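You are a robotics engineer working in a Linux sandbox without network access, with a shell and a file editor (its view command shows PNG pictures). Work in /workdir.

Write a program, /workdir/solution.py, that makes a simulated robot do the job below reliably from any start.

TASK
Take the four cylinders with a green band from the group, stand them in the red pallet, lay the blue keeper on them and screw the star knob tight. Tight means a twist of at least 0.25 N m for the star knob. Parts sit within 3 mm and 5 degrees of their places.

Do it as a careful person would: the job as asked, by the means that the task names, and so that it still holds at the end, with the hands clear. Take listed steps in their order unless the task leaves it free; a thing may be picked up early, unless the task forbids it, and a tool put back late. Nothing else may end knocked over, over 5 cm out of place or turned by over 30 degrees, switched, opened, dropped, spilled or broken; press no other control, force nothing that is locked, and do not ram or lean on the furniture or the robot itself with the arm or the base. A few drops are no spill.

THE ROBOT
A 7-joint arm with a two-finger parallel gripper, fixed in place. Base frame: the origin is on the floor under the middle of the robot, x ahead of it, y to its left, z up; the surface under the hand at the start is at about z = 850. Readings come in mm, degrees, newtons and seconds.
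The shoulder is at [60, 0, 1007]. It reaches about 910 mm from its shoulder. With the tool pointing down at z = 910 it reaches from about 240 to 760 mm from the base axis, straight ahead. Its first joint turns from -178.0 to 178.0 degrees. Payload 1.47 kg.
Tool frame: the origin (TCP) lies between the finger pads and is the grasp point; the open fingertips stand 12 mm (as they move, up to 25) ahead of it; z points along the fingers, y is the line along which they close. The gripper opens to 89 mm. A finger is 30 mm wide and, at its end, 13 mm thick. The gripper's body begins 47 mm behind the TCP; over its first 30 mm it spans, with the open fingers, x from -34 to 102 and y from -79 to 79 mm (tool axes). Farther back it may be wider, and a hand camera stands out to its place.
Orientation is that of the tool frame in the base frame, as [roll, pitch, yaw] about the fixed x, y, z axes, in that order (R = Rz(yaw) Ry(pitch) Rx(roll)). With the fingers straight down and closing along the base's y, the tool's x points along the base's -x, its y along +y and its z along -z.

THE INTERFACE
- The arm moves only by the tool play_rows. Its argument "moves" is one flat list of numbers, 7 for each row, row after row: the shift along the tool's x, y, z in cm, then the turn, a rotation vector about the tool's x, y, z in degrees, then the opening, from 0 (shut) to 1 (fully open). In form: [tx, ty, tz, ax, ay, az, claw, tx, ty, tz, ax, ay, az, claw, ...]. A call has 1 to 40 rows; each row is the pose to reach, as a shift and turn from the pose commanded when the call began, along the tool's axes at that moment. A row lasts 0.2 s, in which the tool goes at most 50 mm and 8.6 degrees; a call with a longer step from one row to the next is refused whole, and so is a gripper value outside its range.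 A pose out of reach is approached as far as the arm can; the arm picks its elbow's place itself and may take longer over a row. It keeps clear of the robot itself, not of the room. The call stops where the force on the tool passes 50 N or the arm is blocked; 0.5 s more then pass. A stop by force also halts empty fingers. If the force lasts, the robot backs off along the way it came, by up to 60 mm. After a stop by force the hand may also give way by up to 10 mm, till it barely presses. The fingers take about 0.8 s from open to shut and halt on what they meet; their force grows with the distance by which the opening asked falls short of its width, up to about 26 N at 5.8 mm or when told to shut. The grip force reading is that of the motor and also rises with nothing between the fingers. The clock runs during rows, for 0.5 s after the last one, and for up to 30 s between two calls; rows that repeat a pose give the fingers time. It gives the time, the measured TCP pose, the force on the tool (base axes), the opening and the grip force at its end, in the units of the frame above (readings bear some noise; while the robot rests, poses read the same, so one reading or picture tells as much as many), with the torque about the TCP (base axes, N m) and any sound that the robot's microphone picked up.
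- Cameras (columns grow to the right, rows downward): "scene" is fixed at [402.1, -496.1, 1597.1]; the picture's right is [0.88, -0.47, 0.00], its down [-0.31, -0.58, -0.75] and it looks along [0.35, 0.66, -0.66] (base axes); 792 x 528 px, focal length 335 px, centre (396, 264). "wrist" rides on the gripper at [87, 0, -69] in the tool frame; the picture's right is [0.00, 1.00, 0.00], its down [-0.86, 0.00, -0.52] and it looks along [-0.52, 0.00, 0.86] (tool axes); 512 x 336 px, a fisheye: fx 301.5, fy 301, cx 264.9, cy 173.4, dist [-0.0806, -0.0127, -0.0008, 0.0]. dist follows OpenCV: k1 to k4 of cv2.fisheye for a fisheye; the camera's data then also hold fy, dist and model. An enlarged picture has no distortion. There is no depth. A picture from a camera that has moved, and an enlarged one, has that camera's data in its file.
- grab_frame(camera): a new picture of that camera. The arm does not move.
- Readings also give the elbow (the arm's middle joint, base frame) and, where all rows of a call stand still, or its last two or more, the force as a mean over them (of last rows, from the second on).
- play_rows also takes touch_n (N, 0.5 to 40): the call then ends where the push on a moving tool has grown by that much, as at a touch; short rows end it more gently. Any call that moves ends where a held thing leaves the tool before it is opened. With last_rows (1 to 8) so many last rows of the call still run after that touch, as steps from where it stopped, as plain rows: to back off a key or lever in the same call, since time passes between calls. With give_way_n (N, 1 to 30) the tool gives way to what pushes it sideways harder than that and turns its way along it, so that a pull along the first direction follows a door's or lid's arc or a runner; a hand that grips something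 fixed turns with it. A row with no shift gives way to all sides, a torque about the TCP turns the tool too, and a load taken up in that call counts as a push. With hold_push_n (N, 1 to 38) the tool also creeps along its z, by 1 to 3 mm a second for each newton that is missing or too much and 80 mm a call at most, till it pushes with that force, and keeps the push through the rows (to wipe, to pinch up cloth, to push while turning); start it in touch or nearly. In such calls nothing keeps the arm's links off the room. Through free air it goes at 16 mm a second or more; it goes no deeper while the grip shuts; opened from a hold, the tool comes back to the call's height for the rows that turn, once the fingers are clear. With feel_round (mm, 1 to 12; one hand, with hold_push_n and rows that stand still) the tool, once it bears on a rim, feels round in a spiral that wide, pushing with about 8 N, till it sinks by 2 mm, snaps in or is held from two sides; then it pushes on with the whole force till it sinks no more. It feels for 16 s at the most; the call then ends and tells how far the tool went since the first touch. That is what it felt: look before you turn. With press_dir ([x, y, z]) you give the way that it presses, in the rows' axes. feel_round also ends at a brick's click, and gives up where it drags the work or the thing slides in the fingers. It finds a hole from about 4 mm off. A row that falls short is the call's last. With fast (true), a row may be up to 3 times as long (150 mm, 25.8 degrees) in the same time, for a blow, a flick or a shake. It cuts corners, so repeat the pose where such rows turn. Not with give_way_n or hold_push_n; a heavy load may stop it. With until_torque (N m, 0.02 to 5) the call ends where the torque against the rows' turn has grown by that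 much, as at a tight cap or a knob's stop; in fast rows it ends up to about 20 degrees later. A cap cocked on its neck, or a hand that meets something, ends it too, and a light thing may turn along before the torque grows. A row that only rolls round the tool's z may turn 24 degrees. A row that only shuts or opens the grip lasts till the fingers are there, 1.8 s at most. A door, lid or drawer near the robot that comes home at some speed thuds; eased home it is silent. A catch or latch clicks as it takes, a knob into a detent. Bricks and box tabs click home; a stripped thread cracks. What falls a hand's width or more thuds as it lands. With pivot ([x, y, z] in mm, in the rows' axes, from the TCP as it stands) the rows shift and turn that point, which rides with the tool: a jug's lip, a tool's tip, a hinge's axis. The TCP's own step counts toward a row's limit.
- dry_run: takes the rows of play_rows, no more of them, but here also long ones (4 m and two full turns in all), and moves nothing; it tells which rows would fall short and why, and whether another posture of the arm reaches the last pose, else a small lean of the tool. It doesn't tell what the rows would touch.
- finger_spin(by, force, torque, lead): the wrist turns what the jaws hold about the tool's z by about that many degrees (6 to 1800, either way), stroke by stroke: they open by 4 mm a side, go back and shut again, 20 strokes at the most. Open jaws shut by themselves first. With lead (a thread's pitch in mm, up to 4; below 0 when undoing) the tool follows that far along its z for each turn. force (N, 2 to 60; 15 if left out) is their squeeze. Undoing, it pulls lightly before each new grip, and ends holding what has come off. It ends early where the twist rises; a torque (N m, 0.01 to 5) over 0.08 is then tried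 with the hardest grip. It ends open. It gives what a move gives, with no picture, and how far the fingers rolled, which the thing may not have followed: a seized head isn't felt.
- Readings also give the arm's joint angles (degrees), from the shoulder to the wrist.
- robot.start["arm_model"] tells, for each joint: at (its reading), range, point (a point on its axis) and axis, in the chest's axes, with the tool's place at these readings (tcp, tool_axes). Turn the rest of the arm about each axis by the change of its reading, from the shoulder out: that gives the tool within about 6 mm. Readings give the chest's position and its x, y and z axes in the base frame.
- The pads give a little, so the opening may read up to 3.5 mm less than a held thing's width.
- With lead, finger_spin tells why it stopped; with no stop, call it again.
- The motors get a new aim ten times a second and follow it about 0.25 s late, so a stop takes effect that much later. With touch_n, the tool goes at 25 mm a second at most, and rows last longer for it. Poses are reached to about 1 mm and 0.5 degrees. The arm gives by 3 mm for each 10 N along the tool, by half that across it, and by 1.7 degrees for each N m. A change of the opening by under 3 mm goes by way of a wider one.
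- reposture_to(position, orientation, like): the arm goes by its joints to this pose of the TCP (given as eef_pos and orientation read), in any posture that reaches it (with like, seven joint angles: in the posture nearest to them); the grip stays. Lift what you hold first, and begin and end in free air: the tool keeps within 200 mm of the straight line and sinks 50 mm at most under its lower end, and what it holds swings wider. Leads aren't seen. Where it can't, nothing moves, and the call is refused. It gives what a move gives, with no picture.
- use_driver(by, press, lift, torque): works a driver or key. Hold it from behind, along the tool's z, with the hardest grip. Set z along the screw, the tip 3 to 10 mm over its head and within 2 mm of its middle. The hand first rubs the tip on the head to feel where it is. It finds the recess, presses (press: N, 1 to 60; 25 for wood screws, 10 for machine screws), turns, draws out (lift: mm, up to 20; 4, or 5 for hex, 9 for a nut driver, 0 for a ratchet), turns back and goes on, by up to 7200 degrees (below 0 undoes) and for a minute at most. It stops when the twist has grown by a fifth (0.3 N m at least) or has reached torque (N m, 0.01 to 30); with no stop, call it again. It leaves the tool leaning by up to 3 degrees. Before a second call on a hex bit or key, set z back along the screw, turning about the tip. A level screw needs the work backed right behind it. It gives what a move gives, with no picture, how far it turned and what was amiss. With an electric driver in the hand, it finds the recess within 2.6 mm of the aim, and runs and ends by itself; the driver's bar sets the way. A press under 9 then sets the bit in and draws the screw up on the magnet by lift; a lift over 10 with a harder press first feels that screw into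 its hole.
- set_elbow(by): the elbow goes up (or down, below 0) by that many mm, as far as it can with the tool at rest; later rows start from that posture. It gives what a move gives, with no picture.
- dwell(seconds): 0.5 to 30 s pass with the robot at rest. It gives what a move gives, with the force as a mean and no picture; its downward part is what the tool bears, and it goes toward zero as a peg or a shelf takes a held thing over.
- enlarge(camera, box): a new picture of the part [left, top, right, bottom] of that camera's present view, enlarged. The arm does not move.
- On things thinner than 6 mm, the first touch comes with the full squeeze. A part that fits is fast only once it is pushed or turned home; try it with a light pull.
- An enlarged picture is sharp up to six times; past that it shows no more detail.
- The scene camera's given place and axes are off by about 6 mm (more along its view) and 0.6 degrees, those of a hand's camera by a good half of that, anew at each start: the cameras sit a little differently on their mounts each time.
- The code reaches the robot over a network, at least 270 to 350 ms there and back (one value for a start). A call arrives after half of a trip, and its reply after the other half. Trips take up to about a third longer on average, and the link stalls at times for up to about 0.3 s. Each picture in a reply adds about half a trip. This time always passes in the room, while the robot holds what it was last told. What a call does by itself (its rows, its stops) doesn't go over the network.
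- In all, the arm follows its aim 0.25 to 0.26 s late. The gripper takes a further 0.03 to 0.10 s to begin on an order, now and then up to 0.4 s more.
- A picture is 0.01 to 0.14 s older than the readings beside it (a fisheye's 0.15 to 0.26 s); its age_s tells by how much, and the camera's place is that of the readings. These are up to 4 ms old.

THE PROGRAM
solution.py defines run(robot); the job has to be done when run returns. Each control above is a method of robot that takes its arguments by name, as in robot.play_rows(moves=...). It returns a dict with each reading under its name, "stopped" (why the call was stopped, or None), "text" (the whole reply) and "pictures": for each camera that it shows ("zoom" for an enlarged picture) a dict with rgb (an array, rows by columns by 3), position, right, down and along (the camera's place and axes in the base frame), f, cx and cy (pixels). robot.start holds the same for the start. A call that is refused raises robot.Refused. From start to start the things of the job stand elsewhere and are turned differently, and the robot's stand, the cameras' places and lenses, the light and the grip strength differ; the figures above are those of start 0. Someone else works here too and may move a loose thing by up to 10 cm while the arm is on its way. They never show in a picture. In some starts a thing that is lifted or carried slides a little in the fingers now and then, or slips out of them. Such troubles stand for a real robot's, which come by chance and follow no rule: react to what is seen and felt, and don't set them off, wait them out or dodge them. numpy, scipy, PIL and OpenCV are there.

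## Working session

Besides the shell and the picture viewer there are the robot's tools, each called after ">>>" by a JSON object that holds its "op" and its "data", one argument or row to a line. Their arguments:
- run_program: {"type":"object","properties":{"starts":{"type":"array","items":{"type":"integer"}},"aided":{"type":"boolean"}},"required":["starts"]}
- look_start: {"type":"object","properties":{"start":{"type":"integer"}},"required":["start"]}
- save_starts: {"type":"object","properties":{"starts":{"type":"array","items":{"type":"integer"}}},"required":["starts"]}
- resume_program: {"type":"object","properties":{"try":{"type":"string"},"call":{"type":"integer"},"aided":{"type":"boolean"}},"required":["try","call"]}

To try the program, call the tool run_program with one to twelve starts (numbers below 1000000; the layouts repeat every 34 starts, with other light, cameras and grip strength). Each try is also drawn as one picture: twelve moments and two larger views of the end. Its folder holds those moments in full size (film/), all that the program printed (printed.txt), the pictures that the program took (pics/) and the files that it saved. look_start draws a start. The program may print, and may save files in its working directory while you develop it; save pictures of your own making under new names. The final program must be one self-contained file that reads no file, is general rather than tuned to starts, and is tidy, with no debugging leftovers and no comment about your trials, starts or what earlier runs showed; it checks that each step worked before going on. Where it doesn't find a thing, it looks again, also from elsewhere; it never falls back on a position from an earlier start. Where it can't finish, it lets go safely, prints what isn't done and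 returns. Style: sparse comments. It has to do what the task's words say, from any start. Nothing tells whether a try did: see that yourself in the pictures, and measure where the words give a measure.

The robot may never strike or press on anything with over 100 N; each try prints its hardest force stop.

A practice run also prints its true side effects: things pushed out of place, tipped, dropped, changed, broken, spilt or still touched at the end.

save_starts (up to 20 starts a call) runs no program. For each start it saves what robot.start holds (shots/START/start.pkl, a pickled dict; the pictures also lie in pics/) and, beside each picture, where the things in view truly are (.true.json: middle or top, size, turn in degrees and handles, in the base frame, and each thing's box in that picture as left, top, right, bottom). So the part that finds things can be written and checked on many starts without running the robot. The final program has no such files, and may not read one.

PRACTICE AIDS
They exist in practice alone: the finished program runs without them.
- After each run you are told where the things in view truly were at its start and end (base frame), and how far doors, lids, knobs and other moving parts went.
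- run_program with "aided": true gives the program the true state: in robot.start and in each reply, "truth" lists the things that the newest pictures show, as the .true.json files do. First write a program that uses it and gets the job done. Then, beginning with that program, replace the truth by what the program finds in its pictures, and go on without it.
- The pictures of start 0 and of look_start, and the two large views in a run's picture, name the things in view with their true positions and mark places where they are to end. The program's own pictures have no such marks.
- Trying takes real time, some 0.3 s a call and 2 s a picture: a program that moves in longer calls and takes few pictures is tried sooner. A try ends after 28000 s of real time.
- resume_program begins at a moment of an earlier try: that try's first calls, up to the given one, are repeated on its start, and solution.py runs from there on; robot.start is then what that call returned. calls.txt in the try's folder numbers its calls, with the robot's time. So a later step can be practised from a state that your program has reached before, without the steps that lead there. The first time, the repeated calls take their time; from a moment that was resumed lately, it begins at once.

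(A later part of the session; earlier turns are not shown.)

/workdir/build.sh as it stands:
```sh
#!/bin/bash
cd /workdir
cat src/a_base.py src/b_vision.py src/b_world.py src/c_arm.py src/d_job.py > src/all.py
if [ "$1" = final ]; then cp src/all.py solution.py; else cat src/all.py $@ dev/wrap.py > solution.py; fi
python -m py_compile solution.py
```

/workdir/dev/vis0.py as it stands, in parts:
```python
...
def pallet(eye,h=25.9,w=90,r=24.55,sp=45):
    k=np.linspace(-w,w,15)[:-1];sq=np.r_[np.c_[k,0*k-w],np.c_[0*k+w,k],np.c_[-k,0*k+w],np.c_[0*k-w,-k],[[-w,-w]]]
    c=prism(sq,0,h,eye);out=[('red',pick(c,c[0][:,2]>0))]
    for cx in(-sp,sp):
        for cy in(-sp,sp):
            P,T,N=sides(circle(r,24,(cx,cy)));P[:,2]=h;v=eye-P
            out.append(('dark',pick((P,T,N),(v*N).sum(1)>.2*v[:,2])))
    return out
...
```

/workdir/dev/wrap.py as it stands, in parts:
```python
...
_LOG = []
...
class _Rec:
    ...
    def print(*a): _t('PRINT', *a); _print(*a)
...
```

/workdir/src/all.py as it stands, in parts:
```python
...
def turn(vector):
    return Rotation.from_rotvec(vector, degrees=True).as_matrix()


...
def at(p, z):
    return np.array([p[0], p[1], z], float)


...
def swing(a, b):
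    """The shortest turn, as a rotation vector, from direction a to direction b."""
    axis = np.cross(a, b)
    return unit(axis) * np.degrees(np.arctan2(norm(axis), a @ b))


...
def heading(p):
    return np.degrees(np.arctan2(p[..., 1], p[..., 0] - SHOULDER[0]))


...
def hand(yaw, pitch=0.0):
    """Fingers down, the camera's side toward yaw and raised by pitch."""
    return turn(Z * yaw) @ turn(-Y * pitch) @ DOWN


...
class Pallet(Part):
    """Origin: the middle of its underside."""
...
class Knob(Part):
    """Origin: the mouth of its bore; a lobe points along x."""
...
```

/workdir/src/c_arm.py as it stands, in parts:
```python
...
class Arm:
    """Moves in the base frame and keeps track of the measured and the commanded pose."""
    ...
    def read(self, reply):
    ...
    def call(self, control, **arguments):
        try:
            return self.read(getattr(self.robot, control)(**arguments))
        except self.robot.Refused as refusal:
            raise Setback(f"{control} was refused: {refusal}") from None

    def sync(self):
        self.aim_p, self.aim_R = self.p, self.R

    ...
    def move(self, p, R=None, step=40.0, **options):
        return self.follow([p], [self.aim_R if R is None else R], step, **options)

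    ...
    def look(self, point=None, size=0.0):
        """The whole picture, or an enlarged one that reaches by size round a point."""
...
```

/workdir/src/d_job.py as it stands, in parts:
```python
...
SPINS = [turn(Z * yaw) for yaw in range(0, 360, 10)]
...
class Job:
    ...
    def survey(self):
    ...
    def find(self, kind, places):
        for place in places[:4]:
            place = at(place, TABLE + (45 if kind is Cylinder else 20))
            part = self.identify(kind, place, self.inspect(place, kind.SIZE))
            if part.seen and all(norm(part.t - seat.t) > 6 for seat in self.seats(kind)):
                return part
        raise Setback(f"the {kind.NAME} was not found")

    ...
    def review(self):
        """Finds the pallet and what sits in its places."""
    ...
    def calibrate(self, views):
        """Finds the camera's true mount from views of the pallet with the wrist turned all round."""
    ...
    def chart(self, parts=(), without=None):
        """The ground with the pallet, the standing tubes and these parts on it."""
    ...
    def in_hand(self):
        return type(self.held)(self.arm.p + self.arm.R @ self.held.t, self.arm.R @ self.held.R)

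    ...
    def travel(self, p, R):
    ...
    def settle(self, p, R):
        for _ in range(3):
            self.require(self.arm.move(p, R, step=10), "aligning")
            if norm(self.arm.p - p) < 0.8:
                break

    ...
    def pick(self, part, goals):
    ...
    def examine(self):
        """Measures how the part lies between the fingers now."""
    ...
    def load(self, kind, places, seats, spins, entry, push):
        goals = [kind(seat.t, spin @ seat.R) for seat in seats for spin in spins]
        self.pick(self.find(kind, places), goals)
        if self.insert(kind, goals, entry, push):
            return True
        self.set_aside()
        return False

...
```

```bash
cd /workdir && ls runs | tail -20; cat dev/wrap.py; cat dev/tr.sh; ls runs/022_start9; tail -30 runs/022_start9/trace.txt | cut -c1-260
```

```text
016_start1
017_start0
017_start3
017_start9
018_start1
019_start1
020_start1
020_start14
020_start16
020_start21
020_start28
020_start3
020_start31
020_start5
020_start6
020_start7
021_start0
022_start0
022_start14
022_start9


# ---- development wrapper
import pickle as _pk, time as _tm, traceback as _tb
np.set_printoptions(precision=2, suppress=True, linewidth=170)
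_LOG = []
_run = run
class _Rec:
    def __init__(s, r):
        s._r = r; s.start = r.start; s.Refused = r.Refused; _LOG.append(('start', {}, s._pack(r.start)))
    def _pack(s, r):
        r = dict(r)
        if r.get('pictures'):
            r['pictures'] = {k: {**v, 'rgb': cv2.imencode('.png', np.asarray(v['rgb']))[1]} for k, v in r['pictures'].items()}
        return r
    def __getattr__(s, name):
        def f(**kw):
            try: r = getattr(s._r, name)(**kw)
            except s.Refused as e:
                _LOG.append((name, kw, str(e))); raise
            _LOG.append((name, kw, s._pack(r)))
            return r
        return f
import sys as _sys
_TR = []; _N = {'Pallet': 'transfer pallet', 'Cylinder': 'banded cylinder', 'Keeper': 'keeper cross', 'Knob': 'star knob'}
_UP = {'Pallet': 86, 'Cylinder': 0, 'Keeper': 20, 'Knob': 15.2}; _PER = {'Pallet': 90, 'Cylinder': 1e-9, 'Keeper': 90, 'Knob': 60}
def _t(*a): _TR.append(f'#{len(_LOG) - 1} ' + ' '.join(map(str, a)))
def _desc(p):
    k = type(p).__name__; c = p.t + p.R[:, 2] * _UP[k]; s = f'{k} {p.t.round(1)} tilt {tilt_of(p.R):.1f} sup {p.support.round(2)}'
    T = [t for e in _LOG[-3:] if isinstance(e[2], dict) for t in e[2].get('truth') or [] if t['name'] == _N[k]][::-1]
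    if T:
        t = min(T, key=lambda t: norm(c - t['centre']) // 15); s += f" err {(c - t['centre']).round(1)} yaw {wrap(yaw_of(p.R) - t['yaw'], _PER[k]):.1f} ttilt {t['tilt']}"
    return s
def _hook(cls, name, show):
    f = cls.__dict__[name]; st = isinstance(f, staticmethod); g = f.__func__ if st else f
    def h(*a, **k):
        who = _sys._getframe(1).f_code.co_name; r = g(*a, **k); m = show(r, who, *a, **k)
        if m: _t(name, m)
        return r
    setattr(cls, name, staticmethod(h) if st else h)
if 'Job' in globals():
    _hook(Part, 'fitted', lambda r, who, *a, **k: None if who in ('identify', '<listcomp>', '__init__') or who == 'examine' and r.support[0] < .3 or who == 'sits' and r.support.max() < .35 else who + ' ' + _desc(r))
    _hook(Job, 'identify', lambda r, who, *a: _desc(r))
    _hook(Job, 'calibrate', lambda r, who, s, *a: f'{s.arm.mount.round(2)}')
    _hook(Job, 'take_on', lambda r, who, s, *a: f'{s.held.t.round(1)} axis {turn_of(turn(swing(-Z, s.held.R[:, 2]))).round(1)} open {s.arm.opening}')
    _hook(Job, 'choose_grasp', lambda r, who, s, *a: f'{r[0].round(0)} r {apart(r[0], SHOULDER):.0f} twist {twist_of(r[0], r[1]):.0f} lean {tilt_of(r[1] @ DOWN):.0f}')
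    _hook(Ground, 'route', lambda r, who, s, *a, **k: f'to {r[0][-1].round(0)} z {r[0][:, 2].min():.0f}..{r[0][:, 2].max():.0f} len {apart(r[0][1:], r[0][:-1]).sum():.0f} twist {twist_of(r[0][-1], r[1][-1]):.0f}' if k['low'] else None)
    _hook(Arm, 'call', lambda r, who, s, c, **k: f"{c} t={r['time_s']:.0f} p={s.p.round(1)} F={r['contact_force']} T={r['ft_torque']} o={r['opening']} {(r['stopped'] or '')[:45]}" if r['stopped'] or 'touch_n' in k or c == 'finger_spin' else None)
    _print = print
    def print(*a): _t('PRINT', *a); _print(*a)
def run(robot):
    try: _run(_Rec(robot))
    except Exception: print(_tb.format_exc()[-900:])
    finally:
        _pk.dump(_LOG, open('log.pkl', 'wb')); open('trace.txt', 'w').write('\n'.join(_TR) + '\n')
#!/bin/bash
# run pattern
grep -E "$2" /workdir/runs/$1/trace.txt | sed -E 's/call play_rows //; s/fitted //; s/ yaw -?0.0//; s/Cylinder/Cyl/; s/ ttilt/ tt/; s/stopped in row/STOP/; s/: the force on the tool.*//; s/ +/ /g; s/\[ /[/g; s/ \]/]/g; s/, /,/g' | cut -c1-150
calls.txt
film
film.png
log.pkl
pics
printed.txt
solution.py
trace.txt
#294 fitted examine Keeper [499.1  80.4 877.7] tilt 0.5 sup [0.71] err [ 1.2  1.6 -1.3] yaw 0.1 ttilt 0
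#294 take_on [-0.9 -1.3 46.1] axis [-0.3  0.   0. ] open 31.0
#294 route to [ 272.  243. 1104.] z 922..1104 len 343 twist -25
#295 call play_rows t=664 p=[ 271.7  243.  1079.9] F=[0.2, 0.8, -2.2] T=[-0.01, 0.02, 0.01] o=29.7 
#296 fitted examine Keeper [ 270.5  243.2 1033.4] tilt 0.1 sup [0.74] err [-1.4  0.3 -1.6] yaw -0.7 ttilt 0
#296 take_on [-0.  -0.9 46.5] axis [-0.3 -0.   0. ] open 29.7
#296 fitted insert Pallet [270.  244.3 850. ] tilt 0.0 sup [0.23] err [-1.   1.3  0. ] yaw -0.2 ttilt 0
#298 call play_rows t=675 p=[ 270.8  242.8 1014.6] F=[-0.7, 0.6, -2.2] T=[0.01, 0.05, -0.01] o=29.7 
#299 call play_rows t=677 p=[ 270.9  243.1 1012.2] F=[-0.8, 0.4, 1.4] T=[0.0, -0.26, -0.03] o=29.7 
#300 fitted examine Keeper [269.7 243.6 966. ] tilt 0.4 sup [0.69] err [-1.4  0.7 -2. ] yaw -0.2 ttilt 0
#300 take_on [-0.3 -1.2 46.2] axis [-0.4 -0.3  0. ] open 29.7
#325 identify Pallet [ 74.2 759.9 850. ] tilt 0.0 sup [0.19 0.07 0.18] err [-196.8  516.9   -0. ] yaw 1.5 ttilt 0
#331 identify Pallet [271.2 244.3 850. ] tilt 0.0 sup [0.51 0.67 0.55] err [ 0.2  1.3 -0. ] yaw -0.8 ttilt 0
#331 fitted sits Keeper [270.3 243.6 966.9] tilt 0.2 sup [0.57 0.9  0.56] err [ 0.3  0.7 -1.1] yaw -0.4 ttilt 0
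#337 identify Knob [393.6 405.4 850.4] tilt 1.2 sup [0.9  1.   0.94] err [1.3 0.6 0.6] yaw -0.1 ttilt 0
#337 choose_grasp [393. 406. 887.] r 525 twist -59 lean 1
#340 fitted pick Knob [392.  405.4 849.7] tilt 1.0 sup [0.95] err [-0.3  0.5 -0.1] yaw 0.1 ttilt 0
#344 call play_rows t=756 p=[391.2 405.7 887.9] F=[-0.5, 0.8, 0.4] T=[-0.03, -0.01, -0.01] o=63.6 
#344 take_on [-0.1  0.8 38.1] axis [-1.  0.  0.] open 63.6
#347 fitted examine Knob [391.4 404.5 874.9] tilt 1.8 sup [0.79] err [-1.1  0.6  0.1] yaw -0.6 ttilt 0
#347 take_on [-1.2 -0.4 38.5] axis [-1.7 -0.5  0. ] open 39.3
#347 route to [ 272.  243. 1096.] z 915..1096 len 347 twist -1
#348 call play_rows t=782 p=[ 271.   242.5 1071.9] F=[-0.2, -0.5, -0.5] T=[0.0, 0.0, 0.0] o=39.3 
#349 fitted examine Knob [ 269.3  243.4 1031.7] tilt 0.4 sup [0.8] err [-0.6  1.4 -0.1] yaw -0.2 ttilt 2
#349 take_on [-0.8 -0.6 40.2] axis [-1.4 -0.7  0. ] open 39.3
#349 fitted insert Pallet [269.8 243.3 850. ] tilt 0.0 sup [0.07] err [-1.2  0.3  0. ] yaw -0.7 ttilt 0
#352 call play_rows t=788 p=[ 272.1  242.4 1060. ] F=[-0.4, 0.2, -0.7] T=[0.04, 0.04, -0.02] o=39.3 stopped in row 8: the force on the tool chang
#353 fitted examine Knob [ 270.2  242.9 1018.9] tilt 0.5 sup [0.77] err [-0.7 -0.2 -0.9] yaw 0.3 ttilt 2
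#353 take_on [-1.4 -0.6 41.1] axis [-1.1 -0.9  0. ] open 39.3
#353 PRINT Done: four cylinders and the keeper are on the pallet, and the knob is tight.
```

```bash
cd /workdir && tail -24 runs/022_start0/trace.txt | cut -c1-260; tail -5 runs/022_start0/calls.txt | cut -c1-200; cat dev/e8.py | head -120
```

```text
#377 fitted insert Pallet [185.2 324.8 849.9] tilt 0.0 sup [0.23] err [-0.8  0.8 -0.1] yaw -0.3 ttilt 0
#380 call play_rows t=820 p=[ 185.8  325.  1016.1] F=[-2.4, 0.1, -0.3] T=[0.06, -0.02, 0.1] o=31.3 
#381 call play_rows t=822 p=[ 185.9  325.3 1013.2] F=[-0.2, -2.0, 4.2] T=[-0.07, 0.03, 0.16] o=31.3 
#382 fitted examine Keeper [185.4 326.  966.6] tilt 0.1 sup [0.59] err [-0.6  1.  -1.4] yaw 0.0 ttilt 0
#382 take_on [ 0.5 -0.6 46.6] axis [-0.1 -0.4  0. ] open 31.3
#407 identify Pallet [ 53.7 775.9 850. ] tilt 0.0 sup [0.03 0.18 0.06] err [-132.3  451.9   -0. ] yaw -35.2 ttilt 0
#413 identify Pallet [185.9 324.4 850. ] tilt 0.0 sup [0.51 0.76 0.5 ] err [-0.1  0.4 -0. ] yaw -0.2 ttilt 0
#413 fitted sits Keeper [185.5 325.  967.3] tilt 0.2 sup [0.7  0.91 0.76] err [-0.5  0.1 -0.7] yaw 0.4 ttilt 0
#419 identify Knob [550.2 101.7 852.3] tilt 1.5 sup [0.73 0.99 0.93] err [ 1.1 -0.9 -1.6] yaw 0.1 ttilt 0
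#419 choose_grasp [550. 102. 889.] r 500 twist 42 lean 1
#422 fitted pick Knob [548.9 102.3 852.4] tilt 1.3 sup [0.89] err [-0.2 -0.4 -1.4] yaw 0.1 ttilt 0
#426 call play_rows t=900 p=[547.7 103.5 889.5] F=[0.0, 0.8, -0.8] T=[0.02, 0.0, -0.03] o=63.8 
#426 take_on [ 1.   0.4 37.1] axis [-0.7 -0.   0. ] open 63.8
#429 fitted examine Knob [548.2 102.4 877.8] tilt 0.8 sup [0.79] err [-0.7 -0.5 -2. ] yaw 0.3 ttilt 0
#429 take_on [ 0.2  0.1 37.6] axis [-1.  -1.4  0. ] open 39.4
#429 route to [ 185.  323. 1096.] z 914..1096 len 438 twist -1
#430 call play_rows t=928 p=[ 185.5  322.  1072.8] F=[0.5, 0.0, -0.6] T=[0.01, -0.02, 0.01] o=39.4 
#431 fitted examine Knob [ 185.2  323.8 1034. ] tilt 0.7 sup [0.75] err [-0.8  0.6 -0.8] yaw 0.4 ttilt 2
#431 take_on [ 0.5 -0.1 38.9] axis [-1.  -0.9  0. ] open 39.4
#431 fitted insert Pallet [186.1 324.1 849.9] tilt 0.0 sup [0.1] err [ 0.1  0.1 -0.1] yaw -0.2 ttilt 0
#435 call play_rows t=936 p=[ 186.1  323.5 1053.3] F=[-0.2, 0.2, 0.7] T=[-0.03, -0.02, 0.01] o=39.4 stopped in row 9: the force on the tool chang
#436 fitted examine Knob [ 185.8  324.6 1014.5] tilt 0.9 sup [0.73] err [-0.2  0.9 -0.3] yaw 0.7 ttilt 0
#436 take_on [ 0.4 -0.3 38.9] axis [-1.  -1.6  0. ] open 39.4
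#436 PRINT Done: four cylinders and the keeper are on the pallet, and the knob is tight.
432 930.4 s play_rows
433 931.8 s play_rows
434 933.2 s play_rows
435 936.0 s play_rows
436 936.2 s enlarge
def still(a,n=3,**kw):
    r=a.call('play_rows',moves=[0,0,0,0,0,0,a.claw]*n,**kw);a.sync();return r
def roll(a,by,lead=0,step=8,**kw):
    n=int(np.ceil(abs(by)/step));r=a.call('play_rows',moves=[v for k in range(1,n+1) for v in (0,0,lead*by/3600*k/n,0,0,by*k/n,a.claw)],**kw);a.sync();print('   yaw',r['orientation'],r['joint angles'][6]);return r
def run(robot):
    a = Arm(robot);P=np.array([193.,303,1000]);N=np.array([587.,293,865])
    a.go(a.cp,claw=.65,hold=3); a.go(at(P,1100),claw=.65)
    while 1:
        yaw=head(N)+180
        a.repost(at(N,1060),yaw)
        nt=thing(a.shot(),'star knob')[0];N=np.array(nt['centre']);yaw+=wrap(nt['yaw']-yaw,60);print(nt)
        if nt['tilt']>10:
            for y in (0,90,-90):
                a.repost(at(N,1040),head(N)+180+y);a.zoom(N,40,'tumbled')
            return
        a.go(at(N,950),down(yaw),claw=.7); a.exact(at(N,nt['foot_top_z'][1]+5),step=20)
        a.go(a.cp,claw=0,hold=4)
        a.go(at(N,1060),hold=4)
        a.go(at(P,1090),down(head(P)+180+130))
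        if a.last['opening']>30: break
        a.go(a.cp,claw=1)
    a.exact(at(P,1068),hold=3)
    kn=lambda:print([(t['centre'],t['yaw'],t['tilt']) for t in thing(a.zoom(at(P,1030),35),'star knob')])
    kn()
    for off in ([0,0,0],[1.5,0,0],[-1.5,0,0],[0,1.5,0],[0,-1.5,0],[0,0,0]):
        a.exact(at(P,1066)+off)
        a.go(at(P,1040)+off,step=1,touch_n=3,ease=False);kn()
        still(a,hold_push_n=5);kn()
    roll(a,250,hold_push_n=5);kn()
    a.go(a.cp+[0,0,5],step=1,touch_n=4,ease=False);kn()
    for i in range(3):
        r=a.call('finger_spin',by=1440,lead=1.25,torque=.4);print(a.last['orientation'],r['stopped']);kn()
        if r['stopped'] or 'twist' in r['text']: print({k:v for k,v in r.items() if k not in('truth','text')});break
    a.sync();a.go(a.cp,claw=.8,hold=3);a.go(at(P,1120));a.szoom(at(P,1000),100)
```

```bash
cd /workdir && cat > dev/k1.py <<'EOF'


def kt(arm, tag=''):
    v = arm.look(arm.p - 22 * Z, 45)
    T = [t for t in _LOG[-1][2].get('truth') or [] if t['name'] == 'star knob']
    r = arm.reply
    print(tag, 'tcp', arm.p.round(1), 'F', r.get('mean force') or r['contact_force'], 'T', r['ft_torque'], 'o', r['opening'], [(t['centre'], t['yaw'], t['tilt']) for t in T])
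    return v

def run(robot):
    robot.start = {**robot.start}
    import pickle
    r0 = robot.dwell(seconds=0.5)
    print([k for k in robot.start], [k for k in r0])
    robot.start = {**robot.start, **r0}
    arm = Arm(robot); arm.claw = 0.0
    arm.look()
    kt(arm, 'start')
    p0, R0 = arm.p.copy(), arm.R.copy()
    for off in ([0, 0], [1.5, 0], [-1.5, 0], [0, 1.5], [0, -1.5], [3, 0], [0, -3], [0, 0]):
        arm.move(at(arm.aim_p, p0[2] + 13), step=5)
        for _ in range(2): arm.move(p0 + np.r_[off, 12], R0, step=5)
        kt(arm, f'above {off}')
        arm.move(p0 + np.r_[off, -5], R0, step=1.5, touch_n=3)
        arm.call('dwell', seconds=1)
        kt(arm, f'  down {off}')
    r = arm.call('finger_spin', by=720, lead=1.25, torque=0.4); print(r['text'])
    kt(arm, 'spun')
    for _ in range(3):
        r = arm.call('finger_spin', by=1440, lead=1.25, torque=0.4); print(r['text'])
        kt(arm, 'spun')
        if r['stopped']: break
EOF
./build.sh dev/k1.py && echo ok
```

```text
ok
```

>>> {"op": "resume_program", "data": {
  "try": "022_start0",
  "call": 435,
  "aided": true
}}

```text
start 0: the program ran to its end; ended at 1284 s after 67 calls; force stops 0; side effects: none; picture: runs/023_start0/film.png
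truly, at the start (base frame, mm): transfer pallet middle [186.0, 324.0, 936.0], turned 77.0 degrees; banded cylinder middle [324.0, 483.0, 909.0], turned 151.0 degrees; banded cylinder middle [544.0, 306.0, 909.0], turned 142.0 degrees; banded cylinder middle [363.0, 696.0, 909.0], turned 90.0 degrees; banded cylinder middle [184.0, 575.0, 909.0], turned -93.0 degrees; keeper cross middle [403.0, 110.0, 874.0], turned -20.0 degrees; star knob middle [549.0, 103.0, 869.0], turned -30.0 degrees
truly, at the end (base frame, mm): transfer pallet middle [186.0, 324.0, 936.0], turned 77.0 degrees; banded cylinder middle [239.0, 358.0, 921.0], turned 161.0 degrees; banded cylinder middle [152.0, 378.0, 921.0], turned 167.0 degrees; banded cylinder middle [194.0, 591.0, 909.0], turned 90.0 degrees; banded cylinder middle [219.0, 270.0, 921.0], turned 118.0 degrees; keeper cross middle [186.0, 325.0, 1000.0], turned 64.0 degrees; star knob middle [185.0, 324.0, 1035.0], turned 107.0 degrees; black cylinder middle [490.0, 443.0, 909.0], turned 66.0 degrees; black cylinder middle [488.0, 517.0, 909.0], turned 29.0 degrees; keeper tray middle [436.0, 98.0, 857.0], turned -20.0 degrees; black cylinder middle [564.0, 443.0, 909.0], turned 103.0 degrees; black cylinder middle [484.0, 590.0, 909.0], turned -8.0 degrees; black cylinder middle [560.0, 517.0, 909.0], turned 140.0 degrees
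3, 0.02] o 39.3 [([184.0, 321.0, 1037.0], 69.0, 1)]
above [0, 0] tcp [ 185.2  323.6 1068.8] F [0.09, 0.03, 0.13] T [0.02, 0.01, 0.02] o 39.3 [([185.0, 325.0, 1048.0], 69.0, 1)]
  down [0, 0] tcp [ 185.1  323.  1056.6] F [0.53, -0.2, 0.05] T [0.02, 0.02, 0.0] o 39.3 [([185.0, 325.0, 1036.0], 69.0, 1)]
time_s: 1086.1
eef_pos: [186.6, 323.4, 1058.0]
orientation: [-178.6, -0.3, 69.5]
contact_force: [-0.9, -0.4, 0.1]
mean force: [0.14, 0.16, -0.23]
ft_torque: [0.01, 0.04, 0.0]
opening: 58.7
gripper_force: 0.1
joint angles: [52.0, -26.6, 12.6, 126.5, 7.1, 79.4, -7.5]
elbow: [-0.1, -59.7, 1292.1]
chest position: [-0.0, 0.5, 1006.2]
chest axes: [[1.0, 0.0, 0.0], [0.0, 1.0, 0.0], [0.0, 0.0, 1.0]]
fingers rolled: 720.0
strokes: 6
spun tcp [ 186.   324.3 1059.1] F [0.14, 0.16, -0.23] T [0.01, 0.04, 0.0] o 58.7 [([186.0, 324.0, 1035.0], 70.0, 0)]
time_s: 1153.9
eef_pos: [185.8, 324.8, 1060.2]
orientation: [178.8, 0.7, -111.7]
contact_force: [-0.9, 0.6, -0.7]
mean force: [0.12, -0.04, 0.2]
ft_torque: [0.0, -0.03, -0.04]
opening: 58.7
gripper_force: 0.0
joint angles: [7.6, -40.2, 43.0, 125.2, 27.5, 86.8, 153.1]
elbow: [-104.2, 13.2, 1257.7]
chest position: [-0.0, 0.5, 1006.2]
chest axes: [[1.0, 0.0, 0.0], [0.0, 1.0, 0.0], [0.0, 0.0, 1.0]]
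fingers rolled: 1080.0
strokes: 7
spun tcp [ 186.7  323.9 1059.5] F [0.12, -0.04, 0.2] T [0.0, -0.03, -0.04] o 58.7 [([186.0, 324.0, 1035.0], 69.0, 0)]
time_s: 1218.8
eef_pos: [184.6, 325.7, 1059.5]
orientation: [179.6, 0.1, -92.5]
contact_force: [0.8, -0.1, -0.5]
mean force: [-0.14, 0.07, -0.11]
ft_torque: [-0.04, 0.0, -0.03]
opening: 58.7
gripper_force: 0.0
joint angles: [8.7, -39.0, 43.0, 124.5, 25.8, 86.7, 135.5]
elbow: [-99.1, 10.8, 1259.2]
chest position: [-0.0, 0.5, 1006.2]
chest axes: [[1.0, 0.0, 0.0], [0.0, 1.0, 0.0], [0.0, 0.0, 1.0]]
fingers rolled: 880.0
strokes: 6
spun tcp [ 186.5  324.5 1060.5] F [-0.14, 0.07, -0.11] T [-0.04, 0.0, -0.03] o 58.7 [([186.0, 324.0, 1035.0], -92.0, 0)]
time_s: 1283.2
eef_pos: [185.1, 324.1, 1061.3]
orientation: [-179.8, -0.3, -73.3]
contact_force: [0.6, 1.2, -0.6]
mean force: [0.1, -0.16, 0.51]
ft_torque: [0.01, -0.01, -0.03]
opening: 58.7
gripper_force: 0.0
joint angles: [11.3, -38.2, 41.9, 124.8, 24.1, 85.9, 118.0]
elbow: [-93.7, 4.5, 1263.4]
chest position: [-0.0, 0.5, 1006.2]
chest axes: [[1.0, 0.0, 0.0], [0.0, 1.0, 0.0], [0.0, 0.0, 1.0]]
fingers rolled: 880.0
strokes: 6
spun tcp [ 185.   323.8 1060.6] F [0.1, -0.16, 0.51] T [0.01, -0.01, -0.03] o 58.7 [([185.0, 324.0, 1035.0], 107.0, 0)]
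```

```bash
cd /workdir && grep -E "^(start|above|  down)" runs/023_start0/printed.txt | cut -c1-170; for r in runs/01[4-9]*; do echo $r $(grep -c finger_spin $r/calls.txt); done
```

```text
start tcp [ 184.9  323.7 1056.8] F [0.05, 0.01, 0.2] T [0.0, 0.02, 0.01] o 39.3 [([186.0, 325.0, 1035.0], 69.0, 0)]
above [0, 0] tcp [ 185.3  323.5 1069.1] F [0.07, 0.11, -0.12] T [-0.02, -0.01, 0.02] o 39.3 [([186.0, 324.0, 1048.0], 69.0, 0)]
  down [0, 0] tcp [ 185.5  324.4 1055.5] F [-0.19, -0.03, 0.12] T [-0.01, 0.01, 0.01] o 39.3 [([186.0, 325.0, 1035.0], 69.0, 0)]
above [1.5, 0] tcp [ 186.   323.3 1069.1] F [-0.03, -0.1, -0.49] T [0.04, 0.0, -0.03] o 39.3 [([186.0, 324.0, 1048.0], 69.0, 0)]
  down [1.5, 0] tcp [ 186.4  323.6 1056.2] F [-0.25, -0.5, 0.01] T [0.02, 0.02, 0.02] o 39.3 [([187.0, 325.0, 1036.0], 69.0, 1)]
above [-1.5, 0] tcp [ 184.3  323.6 1068.7] F [-0.11, 0.23, -0.05] T [-0.02, 0.01, 0.0] o 39.3 [([184.0, 325.0, 1047.0], 69.0, 0)]
  down [-1.5, 0] tcp [ 182.   323.9 1058.2] F [-0.28, -0.28, 0.29] T [-0.02, -0.01, -0.01] o 39.3 [([183.0, 325.0, 1037.0], 69.0, 1)]
above [0, 1.5] tcp [ 184.5  325.1 1067.8] F [0.48, -0.36, -0.31] T [0.0, 0.03, 0.02] o 39.3 [([185.0, 326.0, 1047.0], 69.0, 1)]
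  down [0, 1.5] tcp [ 184.5  325.  1057.2] F [0.25, -0.6, -0.09] T [0.01, 0.03, -0.02] o 39.3 [([185.0, 326.0, 1037.0], 69.0, 1)]
above [0, -1.5] tcp [ 184.7  322.7 1069. ] F [-0.04, -0.02, -0.2] T [-0.01, 0.03, -0.01] o 39.3 [([185.0, 324.0, 1048.0], 69.0, 1)]
  down [0, -1.5] tcp [ 185.4  321.5 1057.7] F [0.7, 0.96, 0.73] T [0.07, -0.06, 0.01] o 39.3 [([186.0, 323.0, 1036.0], 69.0, 1)]
above [3, 0] tcp [ 188.2  323.3 1068.7] F [-0.02, -0.23, 0.11] T [0.01, 0.01, 0.01] o 39.3 [([188.0, 325.0, 1048.0], 69.0, 1)]
  down [3, 0] tcp [ 187.8  324.1 1057.4] F [-0.39, -0.29, 0.07] T [-0.01, -0.02, 0.0] o 39.3 [([188.0, 325.0, 1037.0], 69.0, 1)]
above [0, -3] tcp [ 185.6  320.6 1069.6] F [0.22, -0.08, -0.74] T [0.01, -0.01, 0.04] o 39.3 [([186.0, 321.0, 1049.0], 69.0, 1)]
  down [0, -3] tcp [ 184.5  319.3 1057.7] F [0.07, -0.04, -0.14] T [-0.02, -0.03, 0.02] o 39.3 [([184.0, 321.0, 1037.0], 69.0, 1)]
above [0, 0] tcp [ 185.2  323.6 1068.8] F [0.09, 0.03, 0.13] T [0.02, 0.01, 0.02] o 39.3 [([185.0, 325.0, 1048.0], 69.0, 1)]
  down [0, 0] tcp [ 185.1  323.  1056.6] F [0.53, -0.2, 0.05] T [0.02, 0.02, 0.0] o 39.3 [([185.0, 325.0, 1036.0], 69.0, 1)]
runs/014_start1 1
runs/015_start1 0
runs/016_start1 0
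runs/017_start0 0
runs/017_start3 0
runs/017_start9 0
runs/018_start1 0
runs/019_start1 0
```

```bash
cd /workdir && grep -vE "^(joint|elbow|chest|time_s|gripper_force)" runs/014_start1/printed.txt | cut -c1-230 | tail -70; grep -n finger_spin runs/014_start1/calls.txt
```

```text
['stopped', 'text', 'time_s', 'eef_pos', 'orientation', 'contact_force', 'mean force', 'ft_torque', 'opening', 'gripper_force', 'joint angles', 'elbow', 'chest position', 'chest axes', 'truth', 'pictures', 'arm_model']
#1 play t=328 p=[ 193.4   302.6  1021.55] F=[-0.03, 0.17, -0.34] T=[0.01, -0.05, -0.02] open=57.5 g=0
#2 play t=330 p=[ 193.44  304.08 1099.43] F=[-0.03, -0.06, -0.08] T=[0.01, 0.01, -0.02] open=57.5 g=0
#5 repo t=335 p=[ 587.29  294.21 1060.03] F=[-0.3, 1.1, 0.0] T=[0.02, -0.01, 0.01] open=57.5 g=0
#7 play t=339 p=[ 587.91  291.7  1020.15] F=[-0.17, -0.05, -0.01] T=[0.0, 0.01, -0.02] open=62.3 g=0
#9 play t=342 p=[586.79 291.75 949.31] F=[-0.09, 0.16, -0.01] T=[-0.01, 0.01, -0.03] open=62.3 g=0
#11 play t=345 p=[586.44 292.64 883.58] F=[0.5, 0.08, -0.16] T=[0.01, 0.0, -0.01] open=62.3 g=0
#12 play t=348 p=[586.34 292.56 883.79] F=[-0.05, 0.09, -0.01] T=[-0.01, 0.02, 0.0] open=39.2 g=28
#15 play t=352 p=[ 587.56  291.93 1059.93] F=[0.0, -0.26, 0.05] T=[0.01, 0.0, 0.04] open=0.0 g=20 heard: thud stopped in row 14: the held thing left the tool; the commanded pose is now the measured one
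#18 play t=358 p=[ 193.59  303.38 1088.75] F=[0.28, 0.07, 0.24] T=[0.01, 0.0, -0.01] open=0.0 g=20
#20 play t=361 p=[ 191.55  303.05 1060.52] F=[0.02, -0.06, 0.09] T=[0.03, 0.02, 0.03] open=0.0 g=21
#21 play t=363 p=[ 192.93  302.6  1060.44] F=[0.15, 0.17, 0.13] T=[0.02, 0.0, 0.03] open=0.0 g=20
#22 play t=364 p=[ 193.13  303.36 1061.51] F=[0.15, 0.11, 0.33] T=[0.04, 0.0, 0.03] open=0.0 g=21
[([562.0, 392.0, 866.0], 75.0, 60)]
#28 play t=372 p=[ 193.11  303.08 1045.91] F=[-0.4, 0.7, -0.6] T=[-0.03, -0.01, 0.01] open=0.0 g=20 stopped in row 19: the force on the tool changed by as much as was asked; the commanded pose now lies on the row's line, as far al
#29 dwel t=373 p=[ 193.26  303.37 1046.58] F=[0.07, 0.08, 0.06] T=[0.03, -0.04, -0.04] open=0.0 g=21
[([562.0, 392.0, 866.0], 75.0, 60)]
#31 play t=375 p=[ 193.34  303.33 1046.04] F=[-1.07, -1.72, 5.58] T=[-0.04, 0.07, 0.02] open=0.0 g=22
[([562.0, 392.0, 866.0], 75.0, 60)]
#33 play t=393 p=[ 196.56  302.11 1046.37] F=[-1.05, 1.38, 7.99] T=[0.05, 0.09, -0.03] open=0.0 g=21 the tool went since the first touch: [3.3, -1.3, 0.0]
[([562.0, 392.0, 866.0], 75.0, 60)]
#35 fing t=396 p=[ 195.7   301.02 1046.56] F=[0.2, 0.54, 1.74] T=[-0.01, -0.02, -0.01] open=0.0 g=21 fingers rolled: 0.0 strokes: 0 stopped: the jaws are shut, and hold nothing
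[179.9, -0.2, 66.4] the jaws are shut, and hold nothing
[([562.0, 392.0, 866.0], 75.0, 60)]
{'stopped': 'the jaws are shut, and hold nothing', 'time_s': 395.6, 'eef_pos': [196.2, 300.6, 1047.3], 'orientation': [179.9, -0.2, 66.4], 'contact_force': [-0.1, 0.6, 0.1], 'mean force': [0.2, 0.54, 1.74], 'ft_torque': [-0.01, -0
#37 play t=398 p=[ 196.06  301.02 1046.79] F=[0.03, 0.05, 0.2] T=[-0.04, -0.02, 0.0] open=70.9 g=0
#38 play t=401 p=[ 193.8   303.27 1119.86] F=[-0.33, 0.55, -0.14] T=[-0.01, 0.04, 0.0] open=70.9 g=0
186:186 395.6 s finger_spin
```

```bash
cd /workdir && grep -c finger_spin runs/*/calls.txt | grep -v ":0"; ls dev; ls start0 start0/pics; python - <<'EOF'
import json
print(open('start0/pics/000_scene.true.json').read()[:3000]) if __import__('os').path.exists('start0/pics/000_scene.true.json') else None
EOF
```

```text
runs/013_start1/calls.txt:3
runs/014_start1/calls.txt:1
runs/023_start0/calls.txt:4
a1.py
a2.py
a3.py
a4.py
a5.py
arm0.py
base0.py
base1.py
cal0.pkl
e1.py
e10.py
e2.py
e3.py
e4.py
e5.py
e6.py
e7.py
e8.py
e9.py
ed.py
k1.py
layouts.pkl
logs.py
m1.py
m2.py
m3.py
rv.py
sheet.py
t1.py
t2.py
t3.py
t4.py
t5.py
tr.sh
vis0.py
wrap.py
x1.py
start0:
pics

start0/pics:
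000_scene.json
000_scene.png
000_wrist.json
000_wrist.png
```

```bash
cd /workdir && grep -vE "^(joint|elbow|chest|time_s|gripper_force)" runs/013_start1/printed.txt | cut -c1-230 | tail -42; python - <<'EOF'
import json,glob
f=sorted(glob.glob('shots/0/pics/*scene*.true.json')+glob.glob('shots/0/*.true.json'))[0]
d=json.load(open(f))
for t in (d if isinstance(d,list) else d.get('things',d)):
    if any(k in t['name'] for k in ('knob','pallet','keeper cross')): print(t)
EOF
```

```text
['stopped', 'text', 'time_s', 'eef_pos', 'orientation', 'contact_force', 'mean force', 'ft_torque', 'opening', 'gripper_force', 'joint angles', 'elbow', 'chest position', 'chest axes', 'truth', 'pictures', 'arm_model']
#1 play t=328 p=[ 193.4   302.6  1021.55] F=[-0.03, 0.17, -0.34] T=[0.01, -0.05, -0.02] open=57.5 g=0
#2 play t=330 p=[ 193.44  304.08 1099.43] F=[-0.03, -0.06, -0.08] T=[0.01, 0.01, -0.02] open=57.5 g=0
#5 repo t=334 p=[ 588.48  292.79 1059.27] F=[0.1, 0.7, 0.0] T=[0.05, 0.02, 0.0] open=57.5 g=0
#7 play t=337 p=[ 586.86  292.79 1020.53] F=[-0.24, -0.08, -0.01] T=[0.0, 0.01, -0.02] open=62.3 g=0
#9 play t=341 p=[586.2  292.68 949.62] F=[-0.09, 0.16, -0.03] T=[-0.01, 0.01, -0.03] open=62.3 g=0
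#11 play t=344 p=[586.08 293.6  884.1 ] F=[0.51, 0.08, -0.14] T=[0.01, 0.0, -0.01] open=62.3 g=0
#12 play t=345 p=[586.04 293.44 884.23] F=[-0.05, 0.2, -0.03] T=[-0.01, 0.02, 0.0] open=62.3 g=0
#13 play t=347 p=[587.39 292.32 882.88] F=[-0.25, 0.04, 0.05] T=[0.01, 0.01, 0.0] open=62.3 g=0
#14 play t=349 p=[587.35 292.42 882.81] F=[-0.11, -0.15, -0.05] T=[0.0, 0.03, -0.01] open=39.2 g=28
#17 play t=354 p=[ 585.83  292.69 1060.62] F=[0.23, 0.05, -0.14] T=[0.01, 0.0, -0.01] open=39.2 g=27
#20 play t=359 p=[ 192.78  303.77 1087.63] F=[0.28, 0.16, -0.11] T=[0.01, 0.01, 0.0] open=39.2 g=28
#22 play t=362 p=[ 193.12  303.5  1061.26] F=[0.15, 0.17, -0.73] T=[-0.01, 0.01, 0.01] open=39.2 g=28
#27 play t=367 p=[ 192.25  303.32 1058.73] F=[-0.3, -0.7, 0.4] T=[-0.02, -0.01, 0.03] open=39.2 g=28 stopped in row 5: the force on the tool changed by as much as was asked; the commanded pose now lies on the row's line, as far al
#28 dwel t=368 p=[ 192.13  303.28 1058.84] F=[-0.06, -0.63, -0.07] T=[-0.01, 0.01, 0.01] open=39.2 g=28
#30 fing t=398 p=[ 192.56  302.21 1057.6 ] F=[0.22, -0.05, 0.15] T=[0.01, -0.03, -0.02] open=58.3 g=0 fingers rolled: 360.0 strokes: 4
[179.6, -0.5, 66.0]
[{'name': 'star knob', 'centre': [193.0, 303.0, 1030.0], 'size': [44.0, 39.0, 30.0], 'yaw': -114.0, 'tilt': 0, 'foot_top_z': [1015.0, 1045.0]}]
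#33 fing t=429 p=[ 192.77  302.57 1056.95] F=[-0.27, 0.04, 0.06] T=[0.02, 0.02, -0.03] open=58.3 g=0 fingers rolled: 360.0 strokes: 4
[179.4, -0.7, 65.7]
[{'name': 'star knob', 'centre': [193.0, 303.0, 1028.0], 'size': [44.0, 39.0, 30.0], 'yaw': -114.0, 'tilt': 0, 'foot_top_z': [1013.0, 1043.0]}]
#36 fing t=460 p=[ 192.81  303.14 1056.3 ] F=[-0.04, -0.12, -0.18] T=[-0.01, -0.02, -0.01] open=58.3 g=0 fingers rolled: 360.0 strokes: 4
[179.4, -0.4, 65.5]
[{'name': 'star knob', 'centre': [193.0, 303.0, 1027.0], 'size': [44.0, 39.0, 30.0], 'yaw': -115.0, 'tilt': 0, 'foot_top_z': [1012.0, 1042.0]}]
{'name': 'transfer pallet', 'centre': [186.0, 324.0, 936.0], 'size': [180.0, 180.0, 172.0], 'yaw': 77.0, 'tilt': 0, 'foot_top_z': [850.0, 1022.0], 'box': [151, 274, 235, 350]}
{'name': 'keeper cross', 'centre': [403.0, 110.0, 874.0], 'size': [132.0, 132.0, 40.0], 'yaw': -20.0, 'tilt': 0, 'foot_top_z': [854.0, 894.0], 'box': [263, 319, 318, 365]}
{'name': 'star knob', 'centre': [549.0, 103.0, 869.0], 'size': [44.0, 39.0, 30.0], 'yaw': -30.0, 'tilt': 0, 'foot_top_z': [854.0, 884.0], 'box': [336, 313, 352, 328]}
```

```bash
cd /workdir && cat > dev/k2.py <<'EOF'


def kt(job, tag=''):
    arm = job.arm
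    v = arm.look(arm.p - 22 * Z, 130)
    tr = _LOG[-1][2].get('truth') or []
    T = [t for t in tr if t['name'] in ('star knob', 'transfer pallet')]
    r = arm.reply
    print(tag, 'tcp', arm.p.round(1), 'F', r.get('mean force') or r['contact_force'], 'T', r['ft_torque'], 'o', r['opening'], [(t['centre'], t['yaw'], t['tilt']) for t in T], (r['stopped'] or '')[:30])
    return v

def run(robot):
    job = Job(robot); arm = job.arm
    job.survey(); views = job.review(); job.ground = job.chart(); job.calibrate(views)
    seat = Knob(job.pallet.t + (Pallet.STUD - 6) * Z)
    goals = [Knob(seat.t, s) for s in SPINS]
    job.pick(job.find(Knob, job.map.places[Knob]), goals)
    R = hand(heading(seat.t) + 100)
    job.travel(seat.t + 60 * Z, R)
    job.examine()
    R0 = turn(swing(job.in_hand().R[:, 2], Z)) @ arm.R
    p0 = seat.t - R0 @ job.held.t
    print('pallet', job.pallet.t, 'p0', p0)
    for off in ([0, 0], [1.5, 0], [-1.5, 0], [0, 1.5], [0, -1.5], [3, 0], [-3, 0], [0, 3], [0, -3], [0, 0]):
        arm.move(at(arm.aim_p, p0[2] + 13), step=5)
        job.settle(p0 + np.r_[off, 11], R0)
        kt(job, f'above {off}')
        arm.move(p0 + np.r_[off, -5], R0, step=1.5, touch_n=3)
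        kt(job, f'  down')
        arm.call('play_rows', moves=[0] * 7 * 6, hold_push_n=5); arm.sync()
        kt(job, f'  push')
    for k in range(2):
        arm.call('play_rows', moves=[v for i in range(1, 13) for v in (0, 0, 0, 0, 0, 10 * i, 0)], hold_push_n=4); arm.sync()
        kt(job, 'rolled')
    arm.move(arm.aim_p + 5 * Z, step=1, touch_n=3)
    kt(job, 'pulled')
    for _ in range(2):
        r = arm.call('finger_spin', by=720, lead=1.25, torque=0.4); print(r['text'][r['text'].find('fingers rolled'):])
        kt(job, 'spun')
EOF
./build.sh dev/k2.py && echo ok
```

```text
ok
```

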